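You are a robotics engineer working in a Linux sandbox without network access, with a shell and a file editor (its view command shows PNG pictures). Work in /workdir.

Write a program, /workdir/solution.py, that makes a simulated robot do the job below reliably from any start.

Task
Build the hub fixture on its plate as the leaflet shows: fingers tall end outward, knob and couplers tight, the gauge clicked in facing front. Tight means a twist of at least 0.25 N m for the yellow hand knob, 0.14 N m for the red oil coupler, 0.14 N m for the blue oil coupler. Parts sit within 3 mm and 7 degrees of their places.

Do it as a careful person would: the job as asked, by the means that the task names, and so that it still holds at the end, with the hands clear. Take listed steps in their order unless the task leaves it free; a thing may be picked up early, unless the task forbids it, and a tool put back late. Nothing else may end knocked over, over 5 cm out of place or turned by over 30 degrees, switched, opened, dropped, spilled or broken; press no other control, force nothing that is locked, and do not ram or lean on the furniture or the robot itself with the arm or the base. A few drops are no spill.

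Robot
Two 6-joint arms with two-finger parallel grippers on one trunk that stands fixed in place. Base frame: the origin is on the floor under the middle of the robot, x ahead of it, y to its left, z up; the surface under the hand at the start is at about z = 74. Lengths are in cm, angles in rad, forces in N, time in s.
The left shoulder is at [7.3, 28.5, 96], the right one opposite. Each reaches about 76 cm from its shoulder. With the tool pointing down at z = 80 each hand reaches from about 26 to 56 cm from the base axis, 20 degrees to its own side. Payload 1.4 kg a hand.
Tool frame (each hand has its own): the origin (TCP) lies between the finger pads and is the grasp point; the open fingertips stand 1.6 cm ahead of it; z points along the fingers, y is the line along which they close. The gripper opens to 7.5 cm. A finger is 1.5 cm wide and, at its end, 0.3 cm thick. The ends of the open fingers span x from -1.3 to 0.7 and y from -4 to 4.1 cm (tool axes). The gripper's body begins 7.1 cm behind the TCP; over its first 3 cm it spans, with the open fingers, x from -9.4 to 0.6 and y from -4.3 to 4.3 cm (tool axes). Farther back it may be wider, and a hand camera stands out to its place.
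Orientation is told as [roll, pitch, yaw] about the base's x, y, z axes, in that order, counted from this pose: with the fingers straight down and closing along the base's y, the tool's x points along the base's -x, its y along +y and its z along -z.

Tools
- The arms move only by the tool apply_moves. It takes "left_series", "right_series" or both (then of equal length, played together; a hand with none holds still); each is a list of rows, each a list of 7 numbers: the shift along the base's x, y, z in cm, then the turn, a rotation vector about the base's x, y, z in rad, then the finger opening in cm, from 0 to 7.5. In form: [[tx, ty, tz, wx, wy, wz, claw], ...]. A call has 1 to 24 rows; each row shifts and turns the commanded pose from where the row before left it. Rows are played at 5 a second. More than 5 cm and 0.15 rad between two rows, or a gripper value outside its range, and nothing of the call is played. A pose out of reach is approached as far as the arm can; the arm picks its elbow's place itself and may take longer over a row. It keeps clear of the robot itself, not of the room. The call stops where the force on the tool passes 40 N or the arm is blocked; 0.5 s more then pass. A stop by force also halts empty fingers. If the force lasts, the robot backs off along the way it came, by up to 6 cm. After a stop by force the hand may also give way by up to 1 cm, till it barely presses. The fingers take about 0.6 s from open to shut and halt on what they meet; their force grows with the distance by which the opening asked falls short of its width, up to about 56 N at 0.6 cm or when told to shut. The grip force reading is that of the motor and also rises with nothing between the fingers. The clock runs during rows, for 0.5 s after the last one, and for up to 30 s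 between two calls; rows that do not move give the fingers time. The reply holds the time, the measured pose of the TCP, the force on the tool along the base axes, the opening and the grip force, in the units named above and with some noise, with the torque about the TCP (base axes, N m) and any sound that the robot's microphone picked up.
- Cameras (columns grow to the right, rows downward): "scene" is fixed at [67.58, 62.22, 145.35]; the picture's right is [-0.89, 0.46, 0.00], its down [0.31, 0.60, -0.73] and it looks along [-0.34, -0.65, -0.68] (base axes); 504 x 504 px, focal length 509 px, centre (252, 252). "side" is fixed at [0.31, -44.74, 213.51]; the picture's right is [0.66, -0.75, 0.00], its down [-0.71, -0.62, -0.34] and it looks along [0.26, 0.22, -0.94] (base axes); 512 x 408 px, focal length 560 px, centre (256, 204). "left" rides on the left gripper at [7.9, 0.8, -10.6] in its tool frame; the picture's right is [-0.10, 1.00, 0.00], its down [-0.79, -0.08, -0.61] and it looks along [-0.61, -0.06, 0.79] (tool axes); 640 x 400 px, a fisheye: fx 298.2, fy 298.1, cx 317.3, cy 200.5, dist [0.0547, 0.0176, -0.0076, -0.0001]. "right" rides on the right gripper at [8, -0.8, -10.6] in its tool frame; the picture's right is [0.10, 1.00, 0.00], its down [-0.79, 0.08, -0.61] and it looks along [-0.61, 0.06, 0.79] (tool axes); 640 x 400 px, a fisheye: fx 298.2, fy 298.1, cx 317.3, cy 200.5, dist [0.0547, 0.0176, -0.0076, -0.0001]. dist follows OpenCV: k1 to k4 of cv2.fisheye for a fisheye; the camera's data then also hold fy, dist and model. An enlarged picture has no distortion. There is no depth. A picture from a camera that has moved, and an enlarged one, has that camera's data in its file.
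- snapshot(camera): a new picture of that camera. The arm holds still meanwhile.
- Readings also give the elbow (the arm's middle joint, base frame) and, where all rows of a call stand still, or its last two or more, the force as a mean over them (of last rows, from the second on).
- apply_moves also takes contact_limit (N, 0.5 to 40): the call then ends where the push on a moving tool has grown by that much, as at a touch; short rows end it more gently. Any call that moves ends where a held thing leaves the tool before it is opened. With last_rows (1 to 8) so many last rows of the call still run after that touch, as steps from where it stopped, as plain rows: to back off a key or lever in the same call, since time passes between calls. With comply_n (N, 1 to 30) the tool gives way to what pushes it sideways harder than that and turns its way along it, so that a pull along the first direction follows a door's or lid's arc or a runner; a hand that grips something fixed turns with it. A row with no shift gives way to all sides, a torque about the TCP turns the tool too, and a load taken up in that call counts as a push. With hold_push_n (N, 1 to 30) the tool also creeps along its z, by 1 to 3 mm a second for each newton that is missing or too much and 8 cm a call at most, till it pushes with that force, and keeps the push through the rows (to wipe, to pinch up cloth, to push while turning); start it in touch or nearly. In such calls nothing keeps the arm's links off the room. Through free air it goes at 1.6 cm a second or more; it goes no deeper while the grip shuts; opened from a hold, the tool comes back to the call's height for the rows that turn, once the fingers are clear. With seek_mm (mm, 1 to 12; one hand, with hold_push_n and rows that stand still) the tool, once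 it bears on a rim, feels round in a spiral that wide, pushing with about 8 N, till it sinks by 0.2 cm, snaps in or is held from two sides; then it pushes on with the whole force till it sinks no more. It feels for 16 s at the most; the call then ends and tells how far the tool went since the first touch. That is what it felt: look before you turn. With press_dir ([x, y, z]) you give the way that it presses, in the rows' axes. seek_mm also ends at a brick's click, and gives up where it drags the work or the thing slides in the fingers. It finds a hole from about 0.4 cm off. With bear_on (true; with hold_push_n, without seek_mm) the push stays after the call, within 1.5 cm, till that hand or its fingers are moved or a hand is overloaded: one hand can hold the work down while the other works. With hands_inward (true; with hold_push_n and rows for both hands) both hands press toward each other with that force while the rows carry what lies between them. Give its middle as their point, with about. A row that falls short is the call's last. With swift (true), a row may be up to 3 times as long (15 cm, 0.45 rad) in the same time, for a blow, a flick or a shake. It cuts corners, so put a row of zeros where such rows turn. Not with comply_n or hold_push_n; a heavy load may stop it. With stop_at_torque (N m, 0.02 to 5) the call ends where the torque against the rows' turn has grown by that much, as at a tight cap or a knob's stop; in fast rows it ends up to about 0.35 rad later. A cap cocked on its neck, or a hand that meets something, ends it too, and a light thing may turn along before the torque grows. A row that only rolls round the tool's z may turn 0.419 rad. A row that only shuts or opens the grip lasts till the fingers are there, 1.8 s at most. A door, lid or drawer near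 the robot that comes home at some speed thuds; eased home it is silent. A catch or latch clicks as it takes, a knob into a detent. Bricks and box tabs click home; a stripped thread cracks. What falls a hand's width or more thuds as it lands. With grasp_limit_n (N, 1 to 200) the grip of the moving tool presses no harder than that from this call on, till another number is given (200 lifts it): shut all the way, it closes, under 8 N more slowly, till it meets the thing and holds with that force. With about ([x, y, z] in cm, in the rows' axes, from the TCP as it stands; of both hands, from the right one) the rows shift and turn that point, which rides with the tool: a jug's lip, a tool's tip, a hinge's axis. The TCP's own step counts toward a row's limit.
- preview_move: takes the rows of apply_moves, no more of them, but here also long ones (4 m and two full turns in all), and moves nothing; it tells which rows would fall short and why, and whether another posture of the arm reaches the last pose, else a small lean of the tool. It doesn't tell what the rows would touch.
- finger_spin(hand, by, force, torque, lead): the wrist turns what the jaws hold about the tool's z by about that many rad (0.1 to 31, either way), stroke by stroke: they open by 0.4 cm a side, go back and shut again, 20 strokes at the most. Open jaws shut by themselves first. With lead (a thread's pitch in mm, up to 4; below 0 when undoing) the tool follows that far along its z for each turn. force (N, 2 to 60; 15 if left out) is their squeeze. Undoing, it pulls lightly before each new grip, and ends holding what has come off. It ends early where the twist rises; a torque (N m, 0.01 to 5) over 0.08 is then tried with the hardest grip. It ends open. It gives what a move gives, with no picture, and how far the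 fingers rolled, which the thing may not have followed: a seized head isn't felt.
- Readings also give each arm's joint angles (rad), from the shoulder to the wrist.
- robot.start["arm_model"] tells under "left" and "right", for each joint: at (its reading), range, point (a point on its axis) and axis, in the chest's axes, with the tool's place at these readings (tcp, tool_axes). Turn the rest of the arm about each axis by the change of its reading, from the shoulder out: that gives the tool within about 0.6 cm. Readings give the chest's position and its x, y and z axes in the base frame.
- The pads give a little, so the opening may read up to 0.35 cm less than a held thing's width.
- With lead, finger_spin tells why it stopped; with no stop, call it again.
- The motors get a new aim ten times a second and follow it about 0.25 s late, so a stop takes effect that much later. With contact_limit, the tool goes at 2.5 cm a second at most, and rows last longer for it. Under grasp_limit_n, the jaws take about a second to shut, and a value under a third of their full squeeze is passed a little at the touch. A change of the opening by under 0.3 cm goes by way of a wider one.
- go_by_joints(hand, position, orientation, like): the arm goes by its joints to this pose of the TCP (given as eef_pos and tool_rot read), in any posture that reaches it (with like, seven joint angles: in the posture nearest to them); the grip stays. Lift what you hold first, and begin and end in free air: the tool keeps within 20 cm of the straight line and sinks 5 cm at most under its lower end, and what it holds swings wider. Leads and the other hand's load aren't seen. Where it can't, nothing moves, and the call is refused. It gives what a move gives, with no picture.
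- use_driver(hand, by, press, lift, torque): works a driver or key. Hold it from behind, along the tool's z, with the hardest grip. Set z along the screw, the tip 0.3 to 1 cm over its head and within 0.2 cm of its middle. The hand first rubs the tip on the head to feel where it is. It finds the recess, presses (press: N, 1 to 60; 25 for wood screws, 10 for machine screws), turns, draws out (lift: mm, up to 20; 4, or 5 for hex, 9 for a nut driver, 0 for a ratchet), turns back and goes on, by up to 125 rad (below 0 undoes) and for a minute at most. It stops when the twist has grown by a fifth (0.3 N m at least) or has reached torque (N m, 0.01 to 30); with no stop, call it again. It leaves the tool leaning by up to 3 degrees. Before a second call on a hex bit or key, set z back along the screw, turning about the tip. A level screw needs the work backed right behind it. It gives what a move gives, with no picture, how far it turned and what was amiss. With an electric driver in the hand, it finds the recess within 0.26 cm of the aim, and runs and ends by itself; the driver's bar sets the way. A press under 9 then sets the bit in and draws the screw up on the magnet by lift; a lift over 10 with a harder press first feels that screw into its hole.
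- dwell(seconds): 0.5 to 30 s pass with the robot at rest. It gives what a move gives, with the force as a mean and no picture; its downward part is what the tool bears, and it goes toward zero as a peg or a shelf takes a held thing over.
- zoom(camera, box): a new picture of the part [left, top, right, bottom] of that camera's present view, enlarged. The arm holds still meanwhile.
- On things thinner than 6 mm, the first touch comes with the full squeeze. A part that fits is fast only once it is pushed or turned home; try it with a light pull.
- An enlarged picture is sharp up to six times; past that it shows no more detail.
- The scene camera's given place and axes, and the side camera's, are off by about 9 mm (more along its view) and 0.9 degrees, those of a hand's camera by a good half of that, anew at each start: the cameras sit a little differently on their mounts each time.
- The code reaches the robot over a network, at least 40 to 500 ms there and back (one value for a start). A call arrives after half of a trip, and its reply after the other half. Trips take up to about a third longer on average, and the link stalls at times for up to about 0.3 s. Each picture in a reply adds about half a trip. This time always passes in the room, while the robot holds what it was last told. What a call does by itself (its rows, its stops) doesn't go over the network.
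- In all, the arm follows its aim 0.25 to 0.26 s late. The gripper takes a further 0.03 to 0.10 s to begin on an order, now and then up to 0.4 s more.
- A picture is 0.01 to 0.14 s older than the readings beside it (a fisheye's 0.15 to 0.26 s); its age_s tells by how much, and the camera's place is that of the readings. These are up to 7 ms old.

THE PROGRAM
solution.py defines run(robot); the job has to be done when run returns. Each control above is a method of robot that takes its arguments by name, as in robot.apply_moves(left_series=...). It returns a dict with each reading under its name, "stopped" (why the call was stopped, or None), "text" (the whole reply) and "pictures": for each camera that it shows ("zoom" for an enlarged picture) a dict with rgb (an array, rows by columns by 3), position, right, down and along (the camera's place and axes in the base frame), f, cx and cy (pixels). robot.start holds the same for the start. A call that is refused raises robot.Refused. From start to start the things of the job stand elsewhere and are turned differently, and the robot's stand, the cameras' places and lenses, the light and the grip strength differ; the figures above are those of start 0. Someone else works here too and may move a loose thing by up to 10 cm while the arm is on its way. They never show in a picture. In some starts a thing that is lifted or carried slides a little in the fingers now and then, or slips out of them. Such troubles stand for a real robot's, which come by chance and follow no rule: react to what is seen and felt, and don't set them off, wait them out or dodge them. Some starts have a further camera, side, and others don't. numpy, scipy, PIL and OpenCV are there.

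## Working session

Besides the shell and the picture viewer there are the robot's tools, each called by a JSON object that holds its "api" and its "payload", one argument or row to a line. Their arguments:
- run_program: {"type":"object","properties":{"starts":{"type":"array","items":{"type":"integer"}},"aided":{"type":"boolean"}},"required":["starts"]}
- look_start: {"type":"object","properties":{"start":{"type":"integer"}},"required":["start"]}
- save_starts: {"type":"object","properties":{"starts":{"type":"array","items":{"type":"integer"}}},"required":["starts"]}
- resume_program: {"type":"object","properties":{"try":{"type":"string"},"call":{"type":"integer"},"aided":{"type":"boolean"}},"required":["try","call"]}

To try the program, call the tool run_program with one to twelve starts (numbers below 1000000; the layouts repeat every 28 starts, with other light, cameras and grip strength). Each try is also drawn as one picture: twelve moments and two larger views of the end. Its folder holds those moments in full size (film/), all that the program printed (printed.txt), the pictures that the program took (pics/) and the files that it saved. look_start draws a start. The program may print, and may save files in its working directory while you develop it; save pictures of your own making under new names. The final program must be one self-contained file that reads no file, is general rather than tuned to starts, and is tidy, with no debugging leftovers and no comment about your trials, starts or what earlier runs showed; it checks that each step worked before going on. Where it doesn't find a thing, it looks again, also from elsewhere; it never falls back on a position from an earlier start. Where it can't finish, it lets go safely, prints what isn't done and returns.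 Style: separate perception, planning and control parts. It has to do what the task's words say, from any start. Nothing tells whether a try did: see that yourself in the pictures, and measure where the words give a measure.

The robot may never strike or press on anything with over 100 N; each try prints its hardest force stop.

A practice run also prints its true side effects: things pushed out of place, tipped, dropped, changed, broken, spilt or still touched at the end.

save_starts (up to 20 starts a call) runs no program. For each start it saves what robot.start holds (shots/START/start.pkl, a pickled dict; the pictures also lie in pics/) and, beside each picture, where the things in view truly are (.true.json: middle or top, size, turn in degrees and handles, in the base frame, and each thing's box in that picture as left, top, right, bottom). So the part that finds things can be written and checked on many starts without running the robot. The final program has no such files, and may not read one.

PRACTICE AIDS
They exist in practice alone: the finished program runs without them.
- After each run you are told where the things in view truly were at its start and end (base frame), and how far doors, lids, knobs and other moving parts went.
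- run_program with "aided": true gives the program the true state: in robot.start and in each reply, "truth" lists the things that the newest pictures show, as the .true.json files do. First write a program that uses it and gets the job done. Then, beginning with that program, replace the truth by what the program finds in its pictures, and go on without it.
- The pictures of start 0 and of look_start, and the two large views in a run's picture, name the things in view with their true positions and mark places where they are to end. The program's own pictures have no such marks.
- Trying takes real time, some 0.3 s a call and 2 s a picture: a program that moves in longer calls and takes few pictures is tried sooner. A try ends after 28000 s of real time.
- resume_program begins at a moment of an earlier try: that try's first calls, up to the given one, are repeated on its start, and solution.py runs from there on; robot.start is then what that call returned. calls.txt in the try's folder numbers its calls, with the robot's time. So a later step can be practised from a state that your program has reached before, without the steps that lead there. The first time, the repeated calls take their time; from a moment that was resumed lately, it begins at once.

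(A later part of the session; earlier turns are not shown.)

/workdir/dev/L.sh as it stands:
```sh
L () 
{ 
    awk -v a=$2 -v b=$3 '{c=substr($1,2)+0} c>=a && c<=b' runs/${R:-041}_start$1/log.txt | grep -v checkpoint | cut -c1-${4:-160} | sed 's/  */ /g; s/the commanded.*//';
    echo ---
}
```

```bash
cd /workdir && cat src/l_handling.py
```

```text
class Load:
    """A part in a hand.

    Known in the tool frame are its pose as last seen (held) and as it was taken, and the ray on which it was found.
    Its place in the fixture is known as planned (goal) and as last seen (seat).
    """

    def __init__(self, part, hold, held, ray):
        self.part, self.kind, self.arm, self.planned = part, part.kind, hold.arm, hold.grip
        self.width, self.held, self.taken, self.ray = part.kind.widths[hold.grip.across], held, held, ray
        self.goal, self.seat = None, None

    @property
    def grip(self):
        return self.planned._replace(tool=inverse(self.held))

    @property
    def frame(self):
        return self.arm.tool @ self.held

    def tool_for(self, frame, height=0.0):
        return shifted(frame, height * UP) @ inverse(self.held)

    @property
    def offset(self):
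        return (self.frame - self.seat)[:3, 3]

    @property
    def height(self):
        return self.offset[2]

    @property
    def gripped(self):
        return -0.45 < self.arm.gap - self.width < 0.2


class Handler(Workshop):
    """Taking parts up and putting them down."""

    def __init__(self, robot):
        super().__init__(robot)
        self.load, self.last_seen = None, None

    def forget(self, part):
        self.last_seen = part.middle
        self.scene.parts.remove(part)

    def confirm(self, arm, part):
        """Settle from close above where and how a loose part rests; one that is gone is forgotten."""
        self.go_above(arm, part.middle, [part])
        view = arm.look(part.middle, max(12, 3.6 * part.kind.radius))
        match = match_anew(view, self.scene, part, rematch(view, self.scene, part))
        note(view, "confirm", [(part.kind.shape, match.seen)], match.score, match.support)  #D
        if not credible(match):
            self.forget(part)
            raise Trouble(f"the {part.kind.name} is not where it was")
        log("confirm", part.kind.name, match.score, twist_of(inverse(part.frame) @ match.frame))  #D
        part.move(match.frame)
        part.confirmed = True

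    def refind(self, arm, part):
        """Look closely at a loose part and take over where it and its neighbours are now; gives its pose as seen."""
        scene, kind = self.scene, part.kind
        view = arm.look(part.middle, max(13, 2.8 * kind.radius))
        match = rematch(view, scene, part)
        match = match if part.confirmed else match_anew(view, scene, part, match)
        note(view, "refind", [(kind.shape, match.seen)], match.score, match.support)  #D
        if not (credible(match) and rests_alike(match, part)):
            hidden = shown_share(view, kind, part.frame, scene.screens(view, part.middle, [part])) < 0.6
            return part.frame if part.confirmed and (hidden or match.score > 0.3) else None
        log("refind", kind.name, match.score, (match.seen - part.frame)[:3, 3], yaw_of(inverse(part.frame) @ match.frame))  #D
        part.move(match.frame)
        for other in scene.parts:
            if (other is not part and not other.fitted and view.inside(view.project(other.middle), 20)
                    and np.linalg.norm(other.middle - part.middle) < 4 + kind.radius):
                beside = rematch(view, scene, other)
                log("  neighbour", other.kind.name, beside.score, beside.kind and (beside.frame - other.frame)[:3, 3])  #D
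                other.move(beside.frame if beside.score > SURE + 0.1 else other.frame)
        return match.seen

    def take(self, hold):
        """Pick a part up. Gives False, with the hand still empty, if the part's place calls for a new plan."""
        arm, site, tool = hold.arm, hold.site, hold.frame @ hold.grip.tool
        part, kind, squared, way = site.part, site.kind, inverse(site.frame) @ hold.frame, site.way(tool)
        arm.opening = hold.opening
        self.travel(arm, arm.linkage.joints(shifted(tool, site.rise * way)))
        seen = self.refind(arm, part)
        tool = part.frame @ squared @ hold.grip.tool
        shift, swing = np.linalg.norm(twist_of(inverse(site.frame) @ part.frame).reshape(2, 3), axis=1)
        if seen is None or shift > 1.3 and not part.confirmed:
            part.blocked += [tool] if part.confirmed else []
            self.confirm(arm, part)
            return False
        part.confirmed = False
        if (shift > 1.3 or swing > 0.15 or arm.linkage.margin(arm.linkage.joints(tool)) < 0.02
                or site.room(arm.linkage, tool, hold.opening) < -site.leeway - 0.05):
            return False
        tool = seen @ squared @ hold.grip.tool
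        ray = unit(carry(seen, kind.middle) - arm.linkage.camera(arm.joints)[:3, 3])
        self.reach_round(arm, part, tool, way)
        arm.grip(0, kind.force)
        log("gripped", kind.name, arm.gap, arm.reply[arm.side + "_finger_force"])  #D
        held = inverse(arm.tool) @ seen @ squared
        held[1, 3] = inverse(hold.grip.tool)[1, 3]
        load = Load(part, hold, held, ray @ arm.tool[:3, :3])
        if not load.gripped:
            arm.grip(hold.opening, kind.force)
            part.blocked.append(tool)
            raise Trouble(f"the {kind.name} is not between the pads")
        self.load, arm.point, arm.lift = load, carry(held, kind.middle), kind.weight
        arm.glide(shifted(arm.tool, 1.5 * way), shifted(arm.tool, site.rise * way), step=1.5)
        self.sight_load()
        return True

    @staticmethod
    def reach_round(arm, part, tool, way):
        """Lower the open fingers round a part."""
        clear = max(1.0, part.high[2] + 0.5 - carry(tool, PAD)[:, 2].min())
        arm.glide(shifted(tool, clear * way))
        arm.descend(tool, clear, step=0.6, way=way)
        for tries_left in (3, 2, 1, 0):
            miss = carry(arm.tool, TIP) - carry(tool, TIP)
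            log("  at grasp", miss, turn_vector(arm.tool[:3, :3] @ tool[:3, :3].T) / DEG)  #D
            if not (tries_left and 0.2 < np.abs(miss).max() < 1.0):
                break
            arm.follow([arm.linkage.joints(tool)])
        if np.linalg.norm(miss[:2]) > 0.38 or not -0.35 < miss[2] < 0.45:
            part.blocked.append(tool)
            raise Trouble(f"the fingers do not get round the {part.kind.name}")

    def sight_load(self, view=None):
        """See how the load sits in the hand."""
        load = self.load
        view = view or load.arm.look(carry(load.frame, load.kind.middle), max(8, 2.8 * load.kind.radius))
        tool = view.linkage.tool(view.joints)
        fit = fit_held(view, load.kind, load.taken, load.ray, self.scene.screens(view, carry(tool, TIP), [load.part]))
        unscreened = len(seen_edges(view, load.kind.shape, inverse(view.frame) @ fit.frame)[0])
        note(view, "held", [(load.kind.shape, fit.frame)], fit.support, fit.count)  #D
        log("held", fit.support, fit.count, unscreened, (fit.frame - tool @ load.taken)[:3, 3], turn_vector((inverse(tool) @ fit.frame)[:3, :3] @ load.taken[:3, :3].T) / DEG, load.arm.gap)  #D
        in_sight = fit.count >= max(25, 0.55 * unscreened)
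        if in_sight and fit.support > 0.45:
            load.held = inverse(tool) @ fit.frame
            if np.linalg.norm((load.held - load.taken)[:3, 3]) > 0.15:
                load.taken = load.held
        load.part.move(tool @ load.held)
        if not load.gripped or in_sight and fit.support < 0.3:
            raise Trouble(f"the {load.kind.name} is not in the hand as it should be")

    def bring(self, frame, height):
        """Carry the load to this height above a pose."""
        load, linkage = self.load, self.load.arm.linkage
        if (min(linkage.margin(linkage.joints(load.tool_for(frame, rise))) for rise in (0, height)) < 0
                or posture_room(self.scene, linkage, linkage.joints(load.tool_for(frame)), load.width,
                                skip=[load.part], enough=0) < -0.3):
            raise Trouble(f"the {load.kind.name} cannot be put there as it is held")
        self.travel(load.arm, linkage.joints(load.tool_for(frame, height + 1.2)),
                    carry(load.held, load.kind.skin), [load.part])
        load.arm.descend(load.tool_for(frame, height), 1.2)
        load.part.move(load.frame)

    def release(self, opening, rise):
        """Stop pushing, let go and rise clear."""
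        load, arm = self.load, self.load.arm
        arm.lift = 0.0
        arm.follow([arm.joints], free=False)
        load.part.move(load.frame)
        arm.grip(opening, load.kind.force)
        self.load = None
        arm.rise(rise)

    def set_down(self, hold):
        """Let the load settle on the table from this pose."""
        load, frame = self.load, hold.frame
        self.bring(frame, 1.5)
        self.sight_load()
        load.arm.descend(load.tool_for(frame), 1.5, -0.5, free=False)
        log("set down", (load.frame - frame)[:3, 3], load.arm.reply[load.arm.side + "_ft_force"])  #D
        self.release(hold.opening, HOVER)
        load.part.move(load.kind.settled(load.part.frame, TABLE_Z))
        load.part.landings.append(load.part.middle)

    def put_aside(self):
        """Put the load on a free spot of the table, as upright as can be."""
        load, best = self.load, None
        for site in landings(self.scene, load.part, load.arm, load.grip.across):
            best = site.hold(load.arm, load.grip, best.cost if best else np.inf) or best
        if not best:
            raise Trouble(f"there is no place to put the {load.kind.name} down")
        self.set_down(best)

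    def abandon(self):
        """Give up a load that is gone or hangs in an unknown way: let go of what is left low over the table."""
        load, arm = self.load, self.load.arm
        self.load, arm.lift = None, 0.0
        load.part.move(load.frame)
        self.forget(load.part)
        if arm.gap > 0.4:
            for spot in handy_spots(self.scene, load.part, [arm], arm.tool[:3, 3], 1):
                heading = math.atan2(*(spot - arm.linkage.shoulder)[1::-1])
                low = pad_on(spot + 0.6 * load.kind.height * UP, heading, 15 * DEG)
                self.last_seen = spot
                self.travel(arm, arm.linkage.joints(shifted(low, HOVER * UP)))
                arm.glide(low, step=1.0, free=False)
        arm.grip(min(OPEN, load.width + 1.0))

    def recover(self):
        """After trouble: get the hand clear, put down what it still holds, and look for what has gone astray."""
        load = self.load
        if load:
            try:
                load.arm.lift = load.kind.weight
                load.arm.grip(0, load.kind.force)
                if load.gripped:
                    load.arm.rise(self.clearance(load))
                    self.sight_load()
                    self.put_aside()
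            except Trouble as trouble:
                log("!! while putting aside:", trouble)  #D
            if self.load:
                self.abandon()
        if self.busy:
            self.busy.rise(max(2.0, TABLE_Z + 14 - self.busy.tool[2, 3]))
        near, self.last_seen = self.last_seen, None
        if near is not None:
            self.search(near)

    def clearance(self, load):
        """How far the load must rise to come free of the fixture."""
        return max(2.5, self.scene.spitted(load.frame))
```

```bash
cd /workdir && cat src/m_screwing.py src/n_run.py
```

```text
class Wrench:
    """Turns a part in the hand about its upright axis, stroke by stroke."""

    STEP = 7.5 * DEG

    def __init__(self, scene, load):
        self.load, self.arm, self.tool = load, load.arm, load.tool_for(load.seat)
        self.opening, self.needed = min(OPEN, load.width + 1.7), TIGHT[load.kind]
        self.height, self.angle, self.idle = load.height, 0.0, [0.06]
        back, forth = (self._reach(scene, sign) for sign in (1, -1))
        steps = min(20, back + forth)
        steps -= steps % 6 if load.kind.period and steps >= 6 else 0
        self.last = -self.STEP * round(steps * forth / max(1, back + forth))
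        self.first = self.last + self.STEP * steps
        log("span", self.first / DEG, self.last / DEG)  #D

    def _joints(self, angle, height):
        return self.arm.linkage.joints(shifted(turned(self.tool, about_z(angle), self.load.seat[:3, 3]), height * UP))

    def _reach(self, scene, sign):
        """For how many steps the open hand can swing this way."""
        for steps, height in itertools.product(range(1, 21), (self.height, -0.2)):
            joints = self._joints(sign * steps * self.STEP, height)
            if self.arm.linkage.margin(joints) < 0.06 or posture_room(scene, self.arm.linkage, joints, self.opening,
                                                                      skip=[self.load.part], enough=0.1) < 0:
                return steps - 1
        return 20

    def swing(self, angle, push=0.0, free=False, **options):
        angles = np.linspace(self.angle, angle, 1 + max(1, round(abs(angle - self.angle) / self.STEP)))[1:]
        try:
            self.arm.follow([self._joints(each, self.height - push) for each in angles], free=free, **options)
        finally:
            self.angle = yaw_of(self.arm.tool @ inverse(self.tool))

    def catch(self):
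        """Start the thread and try it with a light pull; gives whether it holds."""
        self.swing(min(self.first, self.last + 75 * DEG), 0.6)
        self.swing(self.last, 0.7)
        self.height = min(self.height, self.load.height)
        self.swing(self.last, -1.4)
        risen = self.load.height - self.height
        log("catch", self.height, risen, self.arm.reply[self.arm.side + "_ft_force"])  #D
        self.swing(self.last if risen < 0.65 else 0.0, 0 if risen < 0.65 else -1.4)
        return risen < 0.65

    def regrip(self):
        self.arm.lift = 0.0
        self.arm.grip(self.opening)
        self.swing(self.first, free=True)
        self.arm.grip(0)
        if not self.load.gripped:
            raise Trouble(f"the pads do not find the {self.load.kind.name}")

    @property
    def twist(self):
        """The torque that the part bears, less what the joints' friction adds to the reading."""
        return self.arm.torque - np.median(self.idle)

    def stroke(self):
        """Turn as far as the hand can; gives whether the part has begun to resist."""
        start, resists = self.angle, False
        try:
            self.swing(self.last, 0.3, stop_at_torque=self.needed + 0.1)
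            resists = self.twist > self.needed
            self.idle += [] if resists else [self.arm.torque]
        except Stopped:
            resists = True
        self.height = max(0.0, self.height - PITCH * (start - self.angle) / FULL)
        log("stroke", self.angle / DEG, self.height, self.load.offset, self.arm.torque, self.arm.gap)  #D
        return resists

    def tighten(self):
        """Go on in small steps until the twist is well over what is needed or the pads slip; gives the twist."""
        twists = []
        if self.angle < self.last + 20 * DEG:
            self.regrip()
        for aim in np.arange(self.angle - 4 * DEG, self.last, -4 * DEG)[:10]:
            self.swing(aim)
            twists.append(self.twist)
            if len(twists) > 1 and min(twists[-2:]) > 1.4 * self.needed + 0.08:
                break
            if len(twists) > 3 and max(twists[-2:]) < 0.6 * self.needed:
                break
        log("tighten", np.array(twists), np.median(self.idle))  #D
        return max(map(min, twists, twists[1:]), default=0.0)

    def run_home(self):
        """Screw the part down and tighten it; gives the twist that it has borne."""
        for _ in range(math.ceil(FULL * (self.height / PITCH + 4) / max(self.first - self.last, self.STEP))):
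            self.regrip()
            twist = self.tighten() if self.stroke() else 0.0
            if twist > 1.25 * self.needed + 0.04:
                return twist
        raise Trouble(f"the {self.load.kind.name} does not come tight")


class Fitter(Handler):
    """Putting parts into their seats and seeing that they sit."""

    def sight_fixture(self, view, point):
        """The small motion that takes the fixture, near a point, to where this picture shows it."""
        frame, spread = pose(point), np.array([0.2, 0.2, 0.15, 0.004, 0.004, 0.005])
        shape, others = self.scene.assembly(frame)
        fit = fit_shape(view, shape, frame, spread, reaches_for(view, point, 0.6), others)
        if fit.support < 0.55:
            guess = slide_shape(view, shape, frame, 1.0, others, level=False)[0]
            second = fit_shape(view, shape, guess, 2 * spread, reaches_for(view, point, 0.3), others, prior=frame)
            log("  base again", fit.support, second.support)  #D
            fit = second if second.support > fit.support + 0.04 else fit
        note(view, "base", [(shape, fit.frame)], fit.support, fit.count, others=others)  #D
        log("base", fit.support, fit.count, twist_of(inverse(frame) @ fit.frame))  #D
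        return fit.frame @ inverse(frame) if fit.support > 0.4 else np.eye(4)

    def sight_hang(self, view):
        """See how the load sits in the hand over its seat, and that it still hangs well enough to go in."""
        self.sight_load(view)
        if lean_of(inverse(self.load.goal) @ self.load.frame) > 13 * DEG:
            raise Trouble(f"the {self.load.kind.name} has swung in the hand")

    def line_up(self, hold):
        """Bring the load over its seat, and see from there how it is held and where the seat is."""
        load, rim = self.load, RIMS[self.load.kind][0]
        self.bring(hold.frame, rim + 1.3)
        view = load.arm.look(carry(hold.frame, (0, 0, rim + 1.0)), max(13, 3.5 * load.kind.radius))
        load.goal = pose(hold.site.frame[:3, 3], hold.frame[:3, :3])
        self.sight_hang(view)
        load.seat = self.sight_fixture(view, carry(load.goal, (0, 0, rim))) @ load.goal

    def sight_touch(self, rim):
        """Look again while the load rests on a rim, where both are equally far from the camera."""
        load, point = self.load, carry(self.load.goal, (0, 0, rim))
        view = load.arm.look(point + 0.8 * UP, max(11, 3.5 * load.kind.radius))
        seat, others = self.sight_fixture(view, point) @ load.goal, self.scene.screens(view, point, [load.part])
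        fit = fit_resting(view, load.kind, load.frame, seat[2, 3] + rim, others)
        note(view, "touch", [(load.kind.shape, fit.frame)], fit.support, fit.count, others=others)  #D
        log("  touch", fit.support, fit.count, "off", (fit.frame - seat)[:2, 3], twist_of(inverse(seat) @ fit.frame)[3:] / DEG, "read", load.offset, "held moves", (fit.frame - load.frame)[:3, 3], "seat moves", (seat - load.seat)[:3, 3])  #D
        load.seat = seat
        if fit.support > 0.6 and fit.count > 12:
            load.held = inverse(load.arm.tool) @ fit.frame
        elif fit.count > 40 and load.kind is not BODY:
            self.sight_hang(view)

    def stir(self, aim, radius, spin, push):
        """Rub the load round over a pose, pushing it straight down on whatever it rests on with so many newtons."""
        load, arm, shares = self.load, self.load.arm, np.linspace(0, 1, 17)[1:]
        tools = [load.tool_for(aim @ upright(size * radius * math.cos(angle), size * radius * math.sin(angle), 0,
                                             size * spin * math.sin(1.5 * angle)), load.height)
                 for size, angle in zip(np.minimum(1, 1.3 * np.sin(math.pi * shares)), 2 * FULL * shares)]
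        tools += [load.tool_for(aim, load.height - deeper) for deeper in (0.25, 0.5)]
        arm.lift = load.kind.weight - push
        try:
            arm.follow([arm.linkage.joints(tool) for tool in tools], free=False)
        finally:
            arm.lift = load.kind.weight
        log("  stir", push, radius, load.offset, twist_of(inverse(aim) @ load.frame)[3:] / DEG, arm.reply[arm.side + "_ft_force"])  #D

    def enter(self, rim, attempts, depth=0.42):
        """Come down on a rim this high above the seat, farther out with each attempt; gives whether the load passes."""
        load, arm, bias = self.load, self.load.arm, np.zeros(3)
        if load.height > rim + 2:
            arm.glide(load.tool_for(load.seat, rim + 0.7), step=0.8, free=False)
        for attempt in attempts:
            angle, radius = 2.4 * attempt, 0.06 * math.sqrt(max(0, attempt - 1))
            aim = shifted(load.seat, (radius * math.cos(angle), radius * math.sin(angle), 0))
            arm.descend(load.tool_for(shifted(aim, bias)), rim + 1.0, rim + 0.25, free=False)
            hover = (load.frame - aim)[:3, 3]  #D
            arm.glide(load.tool_for(shifted(aim, bias), rim - 0.8), step=0.4, free=False)
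            log("  dab", rim, "hover", hover, "end", (load.frame - aim)[:3, 3], "bias", bias[:2], twist_of(inverse(aim) @ load.frame)[3:] / DEG, arm.reply[arm.side + "_ft_force"])  #D
            if load.height > rim + 0.6:
                return False
            bias -= 0.5 * (load.frame - aim)[:3, 3] * (1, 1, 0)
            if load.height > rim - depth:
                self.stir(aim, 0.3 + 0.1 * (attempt % 4), 2.5 * DEG * (load.kind.period > 1), 1.8)
            if load.height < rim - depth:
                return True
            if load.kind not in TIGHT:
                self.sight_touch(rim)
        return False

    def bottom_out(self):
        """Push the load down lightly, wiggling it if it sticks; gives whether it has reached the seat."""
        load = self.load
        load.arm.glide(load.tool_for(load.seat, -0.7), step=0.4, free=False)
        for push in (2, 3.5, 5):
            if load.height > 0.3 and np.linalg.norm(load.offset[:2]) < 0.65:
                self.stir(load.seat, 0.3, 1.5 * DEG, push)
        log("after", twist_of(inverse(load.seat) @ load.frame), load.arm.reply[load.arm.side + "_ft_force"])  #D
        return load.height < 0.45

    def click_in(self):
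        """Press the load home until it is heard to latch, and try it with a light pull."""
        load, arm = self.load, self.load.arm
        for push in (6, 8.5, 11, 14):
            with contextlib.suppress(Stopped):
                self.stir(load.seat, 0.0 if arm.sounds else 0.15, 0.0, push)
            if arm.sounds:
                break
        home = load.height
        for arm.lift in (0.0, load.kind.weight + 4):
            arm.glide(load.tool_for(load.seat), free=False)
        log("click", push, arm.sounds, home, load.height, arm.reply[arm.side + "_ft_force"])  #D
        arm.lift = load.kind.weight
        return load.height < home + 0.03 * push + 0.5

    def insert(self, hold):
        """Lower the load into its seat and let go of it."""
        load = self.load
        for round_ in range(3):
            self.line_up(hold)
            load.arm.sounds = 0
            if (all(self.enter(rim, range(4 * round_, 4 * round_ + 4)) for rim in RIMS[load.kind])
                    and self.bottom_out() and (load.kind is not GAUGE or self.click_in())):
                return self.release(hold.opening, hold.site.rise)
            load.arm.rise(self.clearance(load))
        raise Trouble(f"the {load.kind.name} does not go in")

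    def screw_in(self, hold):
        """Start the load on its thread, screw it down and tighten it."""
        load, arm = self.load, self.load.arm
        for round_ in range(4):
            self.line_up(hold)
            for attempt in range(3 * round_, 3 * round_ + 3):
                self.enter(RIMS[load.kind][0], [attempt], 0.26)
                arm.glide(load.tool_for(load.seat), step=0.4, free=False)
                wrench = Wrench(self.scene, load)
                if wrench.catch():
                    self.load = None
                    load.part.move(hold.site.frame)
                    print(f"{load.kind.name} tightened to {wrench.run_home():.2f} N m")
                    arm.grip(wrench.opening)
                    return arm.rise(hold.site.rise)
            arm.rise(self.clearance(load))
        raise Trouble(f"the thread of the {load.kind.name} does not catch")

    def seen_at(self, arm, part):
        """How a part that should be in its seat appears from where the arm stands: how surely, and its offset."""
        kind, others = part.kind, self.scene.outlines([part, self.scene.fixed["stand"]])
        view = arm.look(part.middle, max(12, 3 * kind.radius))
        seat = self.sight_fixture(view, part.middle) @ part.frame
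        spin = 0.3 if kind is KNOB else 0.02
        fit = fit_shape(view, kind.shape, seat, level_stiffness(seat, 0.04, 0.3, 0.02, spin),
                        reaches_for(view, part.middle, 0.6), others)
        shown = min(1.0, shown_share(view, kind, seat, others) / 0.75) * (fit.count > 20)
        if fit.support < 0.62 and shown > 0.7 and not self.scene.spitted(seat):
            cocked = fit_cocked(view, kind, seat, others)
            log("  cocked", fit.support, cocked.support, twist_of(inverse(seat) @ cocked.frame))  #D
            fit = cocked if cocked.support > fit.support + 0.1 else fit
        note(view, "seated", [(kind.shape, fit.frame)], fit.support, fit.count, float(shown), others=others)  #D
        log("seated", kind.name, fit.support, fit.count, twist_of(inverse(seat) @ fit.frame), float(shown))  #D
        return shown * fit.support, inverse(seat) @ fit.frame

    def check(self, arm, part):
        """Make sure that a part sits in its seat, from other sides too if in doubt; else it is loose or lost again."""
        scene, kind, best = self.scene, part.kind, (0.0, None)
        fast, top = kind in FASTENED, carry(part.frame, (0, 0, kind.height))
        part.fitted, skip = False, [part] + [scene.fixed["plate"]] * bool(scene.spitted(part.frame))
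        for swing in (None, 30 * DEG, -45 * DEG, 90 * DEG):
            if swing is not None and not self.visit(arm, plan_view(scene, arm.linkage, top, 20, 55 * DEG, swing, skip=skip)):
                continue
            surety, offset = self.seen_at(arm, part)
            if surety > 0.55 and np.linalg.norm(offset[:3, 3]) < 0.23 + 0.15 * fast and lean_of(offset) < 4 * DEG:
                part.fitted = True
                return
            best = max(best, (surety, offset), key=lambda entry: entry[0])
        if fast:
            part.fitted = True
            return print(f"the {kind.name} holds, but the pictures do not show it fully home")
        if best[0] > 0.55:
            part.move(part.frame @ best[1])
        else:
            self.forget(part)
        raise Trouble(f"the {kind.name} does not sit in its place")

    def abandon(self):
        """Give up the load; one that was lost right over its seat may well have slid into it."""
        load, part = self.load, self.load.part
        seats = [seat for seat in self.scene.open_seats(load.kind) if np.linalg.norm((seat - load.frame)[:2, 3]) < 1.5]
        super().abandon()
        if seats and load.kind not in FASTENED:
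            load.arm.rise(self.clearance(load))
            part.move(seats[0])
            self.scene.parts.append(part)
            with contextlib.suppress(Trouble):
                self.check(load.arm, part)

    def review(self, kind):
        """Check all fitted parts of a kind once more, from above."""
        self.go_above(self.busy, carry(self.scene.plate, (0, 0, STUD_HEIGHT / 2)), self.scene.parts)
        for part in [part for part in self.scene.parts if part.kind is kind]:
            self.check(self.busy, part)


class Builder(Fitter):
    """Goes through the leaflet's steps in their order."""

    def __init__(self, robot):
        super().__init__(robot)
        self.vetted = {}

    def plan(self, kind):
        """The next move: one for a part of this kind, unless a later part must first be put within reach."""
        scene = self.scene
        for part in scene.parts:
            if (not part.fitted and part.kind is not kind and len(part.failed) + len(part.blocked) < 3
                    and np.linalg.norm(part.middle - self.vetted.get(part, 0)) > 1.5):
                move = plan_rescue(self.arms, scene, part)
                if move.take:
                    return move
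                self.vetted[part] = part.middle
        astray = [part for part in scene.loose(kind) if np.linalg.norm((part.frame - scene.plate)[:2, 3]) < 8]
        for bold, seat in itertools.product((False, True), scene.open_seats(kind)):
            move = plan_move(self.arms, astray or scene.loose(kind), Site(scene, kind, seat, seat=True, bold=bold), bold)
            if move.take:
                return move
        for part in scene.loose(kind):
            self.forget(part)
        raise Hopeless(f"no way is found to bring a {kind.name} to its place")

    def carry_out(self, move):
        """Take a part and leave it on the table or in its seat."""
        arm, part, leave = move.take.arm, move.take.site.part, move.leave
        log("== plan", part.kind.name, move.cost, arm.side, move.take.opening, "tilt", math.acos(min(1, -(move.leave.frame @ move.leave.grip.tool)[2, 2])) / DEG, move.take.grip.cost, "up", (move.leave.frame - move.leave.site.frame)[2, 3], "roll", lean_of(move.leave.frame) / DEG, "direct" if move.leave.site.seat else "relay", part.frame[:3, 3], lean_of(part.frame) / DEG)  #D
        if not self.take(move.take):
            return
        if np.linalg.norm((self.load.grip.tool - leave.grip.tool)[:3], axis=0).max() > 0.3:
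            leave.site.skip.append(part)
            leave = leave.site.hold(arm, self.load.grip) or leave
            log("  new leave", leave.cost, leave is move.leave)  #D
        if not leave.site.seat:
            return self.set_down(leave)
        (self.screw_in if part.kind in TIGHT else self.insert)(leave)
        part.move(leave.site.frame)
        self.check(arm, part)

    def advance(self, kind):
        """Make one move toward fitting the parts of this kind."""
        if not self.scene.loose(kind):
            self.search()
            if not self.scene.loose(kind):
                raise Hopeless(f"no {kind.name} is to be found")
        move = self.plan(kind)
        try:
            self.carry_out(move)
        except Trouble:
            move.take.site.part.failed.append(move.take.grip.tool)
            raise
        if kind is FINGER and not self.scene.open_seats(kind):
            self.review(kind)

    def step(self, kind):
        """Fit all parts of a kind, getting over troubles as long as there is hope."""
        troubled, hope = False, 3
        for _ in range(18 + 4 * COUNTS[kind]):
            try:
                if troubled:
                    self.recover()
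                troubled = False
                if not self.scene.open_seats(kind) or not hope:
                    break
                checkpoint(self)  #D
                self.advance(kind)
            except Trouble as trouble:
                print(f"{kind.name}: {trouble}")
                log("!!", trouble)  #D
                troubled, hope = True, hope - isinstance(trouble, Hopeless)
        if self.scene.open_seats(kind):
            raise Trouble(f"giving up on the {kind.name}")

    def build(self):
        self.survey()
        for kind in SEATS:
            self.step(kind)

    def withdraw(self):
        """Leave nothing in the hands and take both arms away from the work."""
        if self.load:
            self.last_seen = None
            self.recover()
        for arm in sorted(self.arms, key=lambda arm: arm is not self.busy):
            self.park(arm)

    def undone(self):
        if "plate" not in self.scene.fixed:
            return [kind.name for kind in SEATS]
        return [f"{len(self.scene.open_seats(kind))} x {kind.name}" for kind in SEATS if self.scene.open_seats(kind)]


def run(robot):
    Spy.robot, robot = robot, Spy()  #D
    builder = Builder(robot)
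    for stage in (builder.build, builder.withdraw):
        try:
            stage()
        except (Trouble, robot.Refused) as trouble:
            print(trouble)
    undone = builder.undone()
    print("not done: " + ", ".join(undone) if undone else "the fixture is built")
```

```bash
cd /workdir && cat dev/hooks.py | head -80; cat dev/lib.py; cat dev/at.py; python dev/sum.py 047 2>&1 | grep -A3 -i "115" | cut -c1-1500 | head -20
```

```text
import pickle,time,os
np.set_printoptions(precision=3,suppress=True,linewidth=200)
_notes=[0]
def note(view,tag,items,*info,others=()):
    im=cv2.resize(view.rgb[...,::-1],None,fx=1,fy=1);im=cv2.LUT(im,(255*(np.arange(256)/255)**0.8).astype(np.uint8))
    for k,(shape,frame) in enumerate(items):
        if frame is None: continue
        _,px,_,_=seen_edges(view,shape,inverse(view.frame)@frame,others)
        for p in px: cv2.circle(im,(int(round(p[0]*16)),int(round(p[1]*16))),13,[(0,255,0),(0,0,255),(255,0,255),(0,255,255)][k%4],-1,cv2.LINE_AA,4)
    cv2.putText(im,f'{_notes[0]} c{Spy.calls} {tag} '+' '.join(f'{x:.2f}' if isinstance(x,float) else str(x) for x in info),(4,18),0,0.6,(0,255,255),2)
    os.makedirs('n',exist_ok=True);cv2.imwrite(f'n/{_notes[0]:03d}_{tag.replace(" ","_")}.jpg',im);raw=dict(jpg=cv2.imencode('.jpg',view.rgb,[cv2.IMWRITE_JPEG_QUALITY,96,cv2.IMWRITE_JPEG_SAMPLING_FACTOR,cv2.IMWRITE_JPEG_SAMPLING_FACTOR_444])[1],call=Spy.calls,frames=[f for _,f in items],side=view.linkage and view.linkage.mirror,errors=view.linkage and view.linkage.errors,**{k:getattr(view,k) for k in 'height width focal centre distortion given frame joints gap table_hues'.split()});pickle.dump(raw,open(f'n/{_notes[0]:03d}.pkl','wb'));_notes[0]+=1
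def log(*a):
    with open('log.txt','a') as f: print(f'[{Spy.calls}]',*[f'{x:.2f}' if isinstance(x,float) else x for x in a],file=f)
class Spy:
    calls=0;robot=None
    def __getattr__(self,name):
        if name.startswith('__'): raise AttributeError(name)
        f=getattr(Spy.robot,name)
        if not callable(f) or name=='Refused': return f
        def call(**k):
            r=f(**k);Spy.calls+=1
            if r.get('stopped'): log('  stopped:',name,r['stopped'])
            if r.get('heard'): log('  heard:',r['heard'])
            return r
        return call
_named={k:v for k,v in globals().items() if isinstance(v,(Shape,Kind))}
_named.update({k+'.shape':v.shape for k,v in list(_named.items()) if isinstance(v,Kind)})
_ids={id(v):k for k,v in _named.items()}
class _P(pickle.Pickler):
    def persistent_id(self,o):
        if isinstance(o,View): o.forget()
        if isinstance(o,Spy): return 'spy'
        if isinstance(o,type) and o.__name__ in globals() and globals()[o.__name__] is o: return 'class:'+o.__name__
        return _ids.get(id(o))
class _U(pickle.Unpickler):
    def persistent_load(self,k): return Spy() if k=='spy' else globals()[k[6:]] if k.startswith('class:') else _named[k]
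def checkpoint(state,tag=''):
    with open(f'state_{Spy.calls}.pkl','wb') as f: _P(f).dump((Spy.calls,state))
    log('checkpoint',tag,'cpu',time.process_time(),'MB',__import__('resource').getrusage(0).ru_maxrss//1024,time.strftime('%H:%M:%S'))
def restore(path):
    Spy.calls,state=_U(open(path,'rb')).load();return state
import glob,os,sys,pickle,json,time
exec(''.join(open(f).read() for f in sorted(glob.glob('/workdir/src/*.py'))+['/workdir/dev/hooks.py']))
def load_pic(path):
    p=json.load(open(path+'.json'));p['rgb']=cv2.imread(path+'.png')[...,::-1];return p
def overlay(view,items,scale=1,others=(),img=None):
    im=cv2.resize(view.rgb[...,::-1],None,fx=scale,fy=scale,interpolation=cv2.INTER_CUBIC) if img is None else img
    for k,(shape,frame) in enumerate(items):
        _,px,_,_=seen_edges(view,shape,inverse(view.frame)@frame,others)
        for p in (px+0.5)*scale-0.5: cv2.circle(im,(int(round(p[0]*16)),int(round(p[1]*16))),12,[(0,255,0),(0,0,255),(255,0,255),(0,255,255)][k%4],-1,cv2.LINE_AA,4)
    return im
def tile(ims,out,cols=3,size=None):
    if size: ims=[cv2.resize(a,None,fx=size/max(a.shape[:2]),fy=size/max(a.shape[:2]),interpolation=cv2.INTER_AREA) for a in ims]
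    h=max(a.shape[0] for a in ims);w=max(a.shape[1] for a in ims)
    ims=[cv2.copyMakeBorder(a,0,h-a.shape[0],0,w-a.shape[1],0) for a in ims]
    while len(ims)%cols: ims.append(np.zeros_like(ims[0]))
    cv2.imwrite(out,np.vstack([np.hstack(ims[k:k+cols]) for k in range(0,len(ims),cols)]))
def label(im,t): cv2.putText(im,str(t),(4,16),0,0.5,(0,255,255),1);return im
def load_log(path):
    d=pickle.load(open(path,'rb'));Ls={}
    for k,x in d['links'].items(): L=Linkage.__new__(Linkage);L.__dict__.update(x);Ls[k]=L
    V=[]
    for t,x in d['views']:
        x.pop('tone',None);v=View.__new__(View);v.__dict__.update(x);v.linkage=Ls[v.side];v.locate();v.tag=t;v.forget();V.append(v)
    d['V']=V;d['L']=Ls;return d
def last_state(run):
    return restore(max(glob.glob(f'/workdir/runs/{run}/state_*.pkl'),key=lambda p:int(p.split('_')[-1][:-4])))
def pic_view(run,num,w,side=None):
    f=glob.glob(f'/workdir/runs/{run}/pics/{num:03d}_*.png')[0][:-4];p=load_pic(f);v=View(p)
    arms=[a for a in w.arms if side in (None,a.side)]
    if f.split('_')[-1] in ('left','right'): arms=[a for a in w.arms if a.side==f.split('_')[-1]]
    a=max(arms,key=lambda a:-np.abs(a.linkage.told_pose(a.linkage.told_joints(v.given@inverse(a.linkage.told_mount)))@a.linkage.told_mount-v.given).max()+0.01*joint_margin(a.linkage.told_joints(v.given@inverse(a.linkage.told_mount))))
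    v.linkage=a.linkage;v.joints=a.linkage.told_joints(v.given@inverse(a.linkage.told_mount));v.table_hues=table_hues(v,a.table_hues);v.locate();return v

def raw_view(run,num,b=None):
    d=pickle.load(open(glob.glob(f'/workdir/runs/{run}*')[0]+f'/n/{num:03d}.pkl','rb'));v=View.__new__(View);v.__dict__.update(d);v.rgb=cv2.imdecode(d['jpg'],1);v.forget()
    b=b or state_before(run,d['call']);v.linkage=b.arms[0 if d['side']>0 else 1].linkage;v.linkage.adopt(d['errors']);v.locate();v.b=b;return v
def state_before(run,call):
    fs=sorted(glob.glob(glob.glob(f'/workdir/runs/{run}*')[0]+'/state_*.pkl'),key=lambda p:int(p.split('_')[-1][:-4]))
    return restore(([f for f in fs if int(f.split('_')[-1][:-4])<call] or fs[:1])[-1])
def note_at(run,call,tag):
    d=glob.glob(f'/workdir/runs/{run}*')[0]
    for f in sorted(glob.glob(d+f'/n/*_{tag}.jpg')):
        n=int(f.split('/')[-1][:3])
        if pickle.load(open(d+f'/n/{n:03d}.pkl','rb'))['call']==call: return n
_named['BEAM']=STAND;_restore0=restore
def restore(path):
    b=_restore0(path);sc=b.scene
    if 'beam' in sc.fixed: del sc.fixed['beam'];sc.fixed={'stand':Thing(STAND,np.eye(4)),**sc.fixed}
    for t in sc.things():
        t.__dict__.setdefault('confirmed',False);t.__dict__.setdefault('landings',[])
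    b.__dict__.setdefault('vetted',{})
    return b
# at.py cols size run:call[:tag] ... : tile the annotated pictures taken at these calls
import sys,glob,cv2,pickle,numpy as np
cols,size=int(sys.argv[1]),int(sys.argv[2]);ims=[];run=None
for a in sys.argv[3:]:
    p=a.split(':')
    if p[0]:
        run=glob.glob('/workdir/runs/'+p[0].replace('/','_start')+'*')[0]
        idx=[(pickle.load(open(f[:f.rindex('/')+4]+'.pkl','rb'))['call'],f) for f in sorted(glob.glob(run+'/n/*.jpg'))]
    for c in p[1].split(','):
        lo,hi=(c.split('-')*2)[:2]
        ims+=[cv2.imread(f) for k,f in idx if int(lo)<=k<=int(hi) and (len(p)<3 or p[2] in f.split('/')[-1])]
ims=[cv2.resize(a,None,fx=size/max(a.shape[:2]),fy=size/max(a.shape[:2]),interpolation=cv2.INTER_AREA) for a in ims[:30]]
h=max(a.shape[0] for a in ims);w=max(a.shape[1] for a in ims);ims=[cv2.copyMakeBorder(a,0,h-a.shape[0],0,w-a.shape[1],0) for a in ims]
while len(ims)%cols: ims.append(np.zeros_like(ims[0]))
cv2.imwrite('/workdir/w/a.png',np.vstack([np.hstack(ims[k:k+cols]) for k in range(0,len(ims),cols)]))
047_start115  |95 dowR0:dsv |114 dowR0:dv |132 bodR35:ddv |155 finR8:dstdssssdv |187 finR8:dsv |207 finR0:dv |226 finR0:ds*3v |256 finR0:dv |278 finR8:dsv |301 finR24>: <309  5 : held thing left tool> |315 finR32>: |335 finR24: <347  9 : held thing left tool> |355 finR24>: |369 finR24:dstdv |395 finR42~13_>: |414 finR24: <423 is not in hand as it should > <424 while putting aside:  1 : he> |429 finR24:ds*8d <485 does not go in> |496 finR16h:ds*12 <563 does not go in> |575 finR24:ds*12 <643 does not go in> |654 finR35h:ds*12 <726 does not go in> |737 finR16hh:ds*8d <792 does not go in> |803 finR46:dssssvvvv <834 does not sit in its place> |835 finR16h:C |839 finR16h:dvvvv <864 does not sit in its place> |865 finR24:C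 |870 finR24: <876  6 : held thing left tool>vvvv |889 finR35hh: <895  6 : held thing left tool>vvvv |908 finR35h: <912 is not where it was> <1028 missing ['finger']> <++1125 no is to be found>
047_start119  |86 dowR29:dsv |108 dowL32:dv |131 bodL24:ddsv |155 finR24:dsvv |177 finR24:dstdsvv |204 finR24:dvv |224 finR24:ds*4vv |262 finR10:dstdsvv |294 finR8:ds*5v |343 finR24>: |360 finR24:ds*3v |395 finR24>: |412 finL24:dvvvvvvvvvvvv |451 pinL29:dv |471 pinL16:dstdsv |494 sprL10^:dv |515 colL24:dddv |541 conL24^:dv |560 knoL24:dcTv |651 redR0:dcTv |703 bluR0:dcTv |757 gauR16:ds (snap)sv
047_start122  |91 dowR0:dv |108 dowR0:dv |127 bodR35:dsdv |152 finR16:dvv |171 finR8:dv |189 finR0:dsv |208 finR0:dsv |228 finR16:dstdsv |253 finR24>: |268 finR0:dv |289 finR24>: |306 finR24: <317  5 : held thing left tool> |324 finR24: <335  11 : held thing left tool> |343 finR38>: |360 finR24:dsv |382 finR12~112_>: |403 finR49hh~7_>: <412 fingers do not get round fin> |413 finR49hh~7_>: <421 fingers do not get round fin> |422 finR35hh~13_>: |440 finR24:ds*3vvvvvvvvv |476 pinR29: <483  6 : held thing left tool> |489 pinR29:dsv |507 pinR16:dv |524 sprL42^:dsv |547 colL42:ds*14v |639 conR8^:dv |660 knoR35:dcTv |750 redR0:dcTv |800 bluR0:dcTv |851 gauR8:d (snap)sv
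047_start123  |89 dowR8:dv |107 dowR8:dsv |125 bodR35:C |129 bodL32~180_>: <138 body is not in hand as it sh> <142 while putting aside: body is> |149 bodL0>: |163 bodR24:ddv |186 finR24:dvv |206 finR24:dvv |225 finR16:dv |243 finR16:ds*3v |273 finR0:dv |296 finR16:dsv |317 finR35>: |331 finR24:dv |352 finR50>: |368 finR24:dstdsvvvvvvvvv |404 pinR32^:dsv |423 pinR16:dv |442 sprR16^:dv |459 colR24:dddsv |482 conL16>: |497 conR16^:dv |517 knoL32>: |533 knoR16:dcTv |624 redR0:dscTv |677 bluR8:dscTv |729 gauR24:ds (snap)sv
```

```bash
cd /workdir && timeout 300 python dev/at.py 4 400 047/115:429-500:touch
```

```text
(no output)
```

View /workdir/w/a.png

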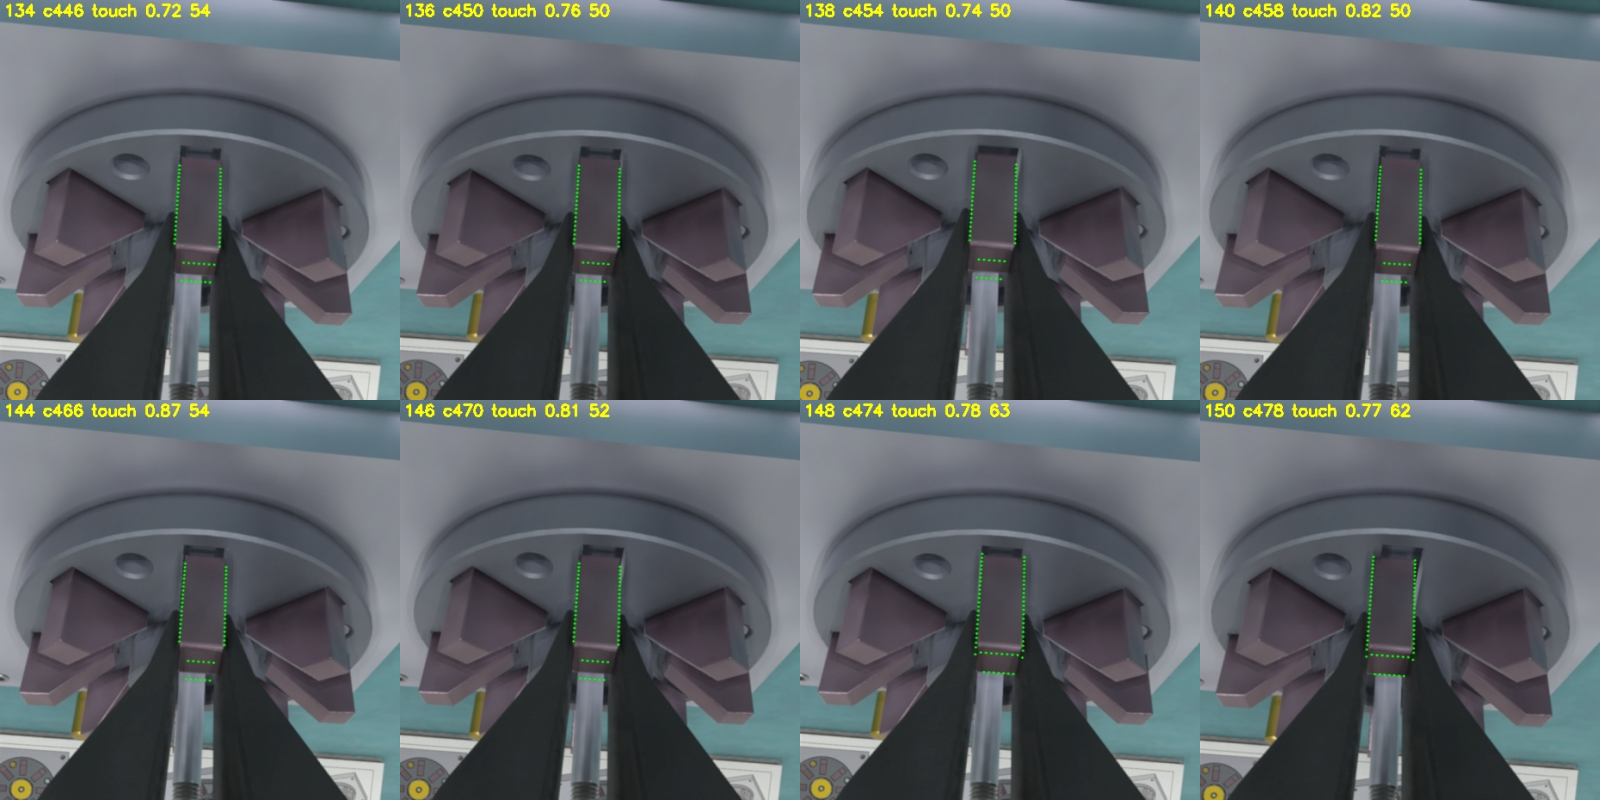

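```bash
cd /workdir && source dev/L.sh; R=047; L 115 429 486 210
```

```text
[429] missing []
[429] == plan finger 1.06 right 2.98 tilt 24.00 0 up 0.00 roll 0.00 direct [ 45.238 -43.191 74. ] 0.01
[431] moving [-0.078 -0.005 0.009]
[432] other 0.695423 0.7315809 90.01
[432] refind finger 0.695423 [0.094 0.24 0.032] -0.08
[434] at grasp [ 0.07 0.114 -0.056] [-0.009 -0.014 -0.194]
[435] gripped finger 1.14 60.30
[437] moving [-0.078 0.003 0.006]
[438] held 0.80 90 90 [ 0.017 -0.01 -0.057] [-0.026 -0.557 0.1 ] 1.14
[442] held 0.86 87 87 [-0.191 -0.031 0.283] [0.048 0.176 0.086] 1.14
[442] base again 0.54 0.51
[442] base 0.54 1136 [ 0.052 0.015 -0.076 0. 0.001 0.004]
[444] dab 1.00 hover [-0.009 -0.065 1.315] end [ 0.046 -0.05 1.106] bias [0. 0.] [-0.095 0.117 0.083] [-2.1, -1.1, 9.5]
[445] stir 1.80 0.30 [ 0.027 -0.136 1.117] [-0.187 0.168 -0.269] [-2.3, -0.2, 6.3]
[446] base 0.65 964 [ 0.077 -0.133 -0.109 -0.003 0.007 0.003]
[446] touch 0.72 54 off [ 0.307 -0.015] [ 0.046 0.525 -0.215] read [ 0.053 -0.141 1.151] held moves [ 0.273 -0.025 -0.175] seat moves [ 0.019 -0.151 -0.033]
[448] dab 1.00 hover [ 0.084 -0.103 1.216] end [ 0.124 -0.056 1.017] bias [-0.023 0.025] [-0.001 0.393 0.05 ] [-1.8, -1.0, 7.7]
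[449] stir 1.80 0.40 [ 0.21 -0.085 0.999] [-0.204 0.51 -0.078] [-2.1, 0.5, 6.3]
[450] base 0.62 967 [ 0.089 -0.143 -0.129 -0.003 0.007 0.005]
[450] touch 0.76 50 off [ 0.287 -0.049] [-0.207 0.555 -0.161] read [ 0.253 -0.096 1.024] held moves [ 0.046 0.037 -0.035] seat moves [ 0.011 -0.01 -0.02 ]
[452] dab 1.00 hover [-0.169 -0.005 1.218] end [0.053 0.091 0.999] bias [-0.085 0.053] [0.17 0.367 0.316] [-1.4, -1.5, 4.1]
[453] stir 1.80 0.50 [ 0.101 -0.125 0.984] [-0.2 0.083 -0.028] [-0.3, 0.2, 8.4]
[454] base 0.63 944 [ 0.09 -0.158 -0.119 -0.003 0.007 0.004]
[454] touch 0.74 50 off [ 0.125 -0.101] [-0.26 0.105 0.058] read [ 0.143 -0.117 1.009] held moves [-0.017 0.001 0.011] seat moves [ 0.001 -0.015 0.01 ]
[456] dab 1.00 hover [ 0.048 -0.03 1.191] end [-0.012 -0.048 0.991] bias [-0.112 0.008] [0.024 0.29 0.108] [-3.0, -1.6, 5.8]
[457] stir 1.80 0.60 [0.28 0.031 0.983] [-0.184 0.294 -0.021] [-0.9, 1.3, 7.3]
[458] base 0.56 964 [ 0.1 -0.167 -0.118 0.001 0.005 0.002]
[458] touch 0.82 50 off [0.388 0.026] [0.055 0.298 0.246] read [0.334 0.033 1.02 ] held moves [ 0.067 -0.012 -0.016] seat moves [ 0.012 -0.005 0.002]
[462] held 0.82 87 87 [-0.01 -0. 0.009] [0.043 0.006 0.096] 1.14
[462] base again 0.53 0.55
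[462] base 0.53 1121 [-0.009 -0.002 -0.094 -0. -0.003 0.005]
[464] dab 1.00 hover [-0.086 -0.036 1.229] end [-0.083 0.008 1.16 ] bias [0. 0.] [ 0.138 -0.071 -0.079] [-2.5, -1.5, 8.8]
[465] stir 1.80 0.30 [ 0.013 -0.061 1.142] [-0.217 0.103 -0.36 ] [-0.9, -1.0, 5.6]
[466] base 0.63 968 [ 0.048 -0.111 -0.096 -0.003 0.007 0.004]
[466] touch 0.87 54 off [0.239 0.043] [-0.481 0.708 -0.278] read [ 0.028 -0.092 1.185] held moves [ 0.258 0.023 -0.173] seat moves [ 0.047 -0.112 -0.002]
[468] dab 1.00 hover [0.127 0.073 1.258] end [0.18 0.125 0.996] bias [ 0.042 -0.004] [ 0.178 0.38 -0.098] [-0.8, -1.4, 7.9]
[469] stir 1.80 0.40 [ 0.208 -0.084 0.979] [-0.076 0.376 -0.432] [-1.3, 0.1, 7.4]
[470] base 0.61 962 [ 0.055 -0.075 -0.118 -0.004 0.008 0.004]
[470] touch 0.81 52 off [ 0.274 -0.121] [-0.022 0.435 -0.425] read [ 0.243 -0.078 1.018] held moves [ 0.038 -0.007 -0.034] seat moves [ 0.006 0.036 -0.021]
[472] dab 1.00 hover [-0.197 -0.059 1.333] end [-0.198 -0.053 0.955] bias [-0.048 -0.067] [ 0.142 -0.232 -0.017] [-1.9, -1.8, 7.1]
[473] stir 1.80 0.50 [ 0.232 -0.005 0.945] [ 0.057 0.565 -0.531] [-2.5, -0.5, 5.9]
[474] base 0.64 966 [ 0.063 -0.118 -0.11 -0.002 0.008 0.003]
[474] touch 0.78 63 off [-0.196 -0.01 ] [ 0.368 0.733 -0.43 ] read [ 0.248 -0.01 0.988] held moves [-0.436 -0.041 0.023] seat moves [ 0.008 -0.041 0.008]
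[476] dab 1.00 hover [-0.061 -0.119 1.31 ] end [-0.063 -0.07 1.002] bias [ 0.051 -0.04 ] [ 0.237 -0.223 -0.175] [-2.7, -0.5, 7.4]
[477] stir 1.80 0.60 [-0.115 -0.254 0.971] [ 0.295 -0.114 -0.371] [-3.8, -0.9, 8.7]
[478] base 0.57 970 [ 0.071 -0.08 -0.162 0.001 0.007 0.004]
[478] touch 0.77 62 off [-0.005 -0.273] [ 0.3 -0.013 -0.469] read [-0.088 -0.253 1.001] held moves [ 0.091 0.02 -0.039] seat moves [ 0.007 0.04 -0.052]
[482] held 0.86 88 88 [-0.044 -0.001 0.031] [ 0.047 0.166 -0.12 ] 1.14
[482] base again 0.54 0.51
[482] base 0.54 1175 [ 0.056 -0.015 -0.106 0.001 0.001 0.002]
[484] dab 1.00 hover [0.878 0.32 2.796] end [1.127 0.401 2.719] bias [0. 0.] [-0.457 2.902 0.06 ] [-6.5, -1.8, 15.3]
[485] !! the finger does not go in
---
```

```bash
cd /workdir && timeout 300 python dev/at.py 3 600 047/115:430-446 047/115:478
```

```text
(no output)
```

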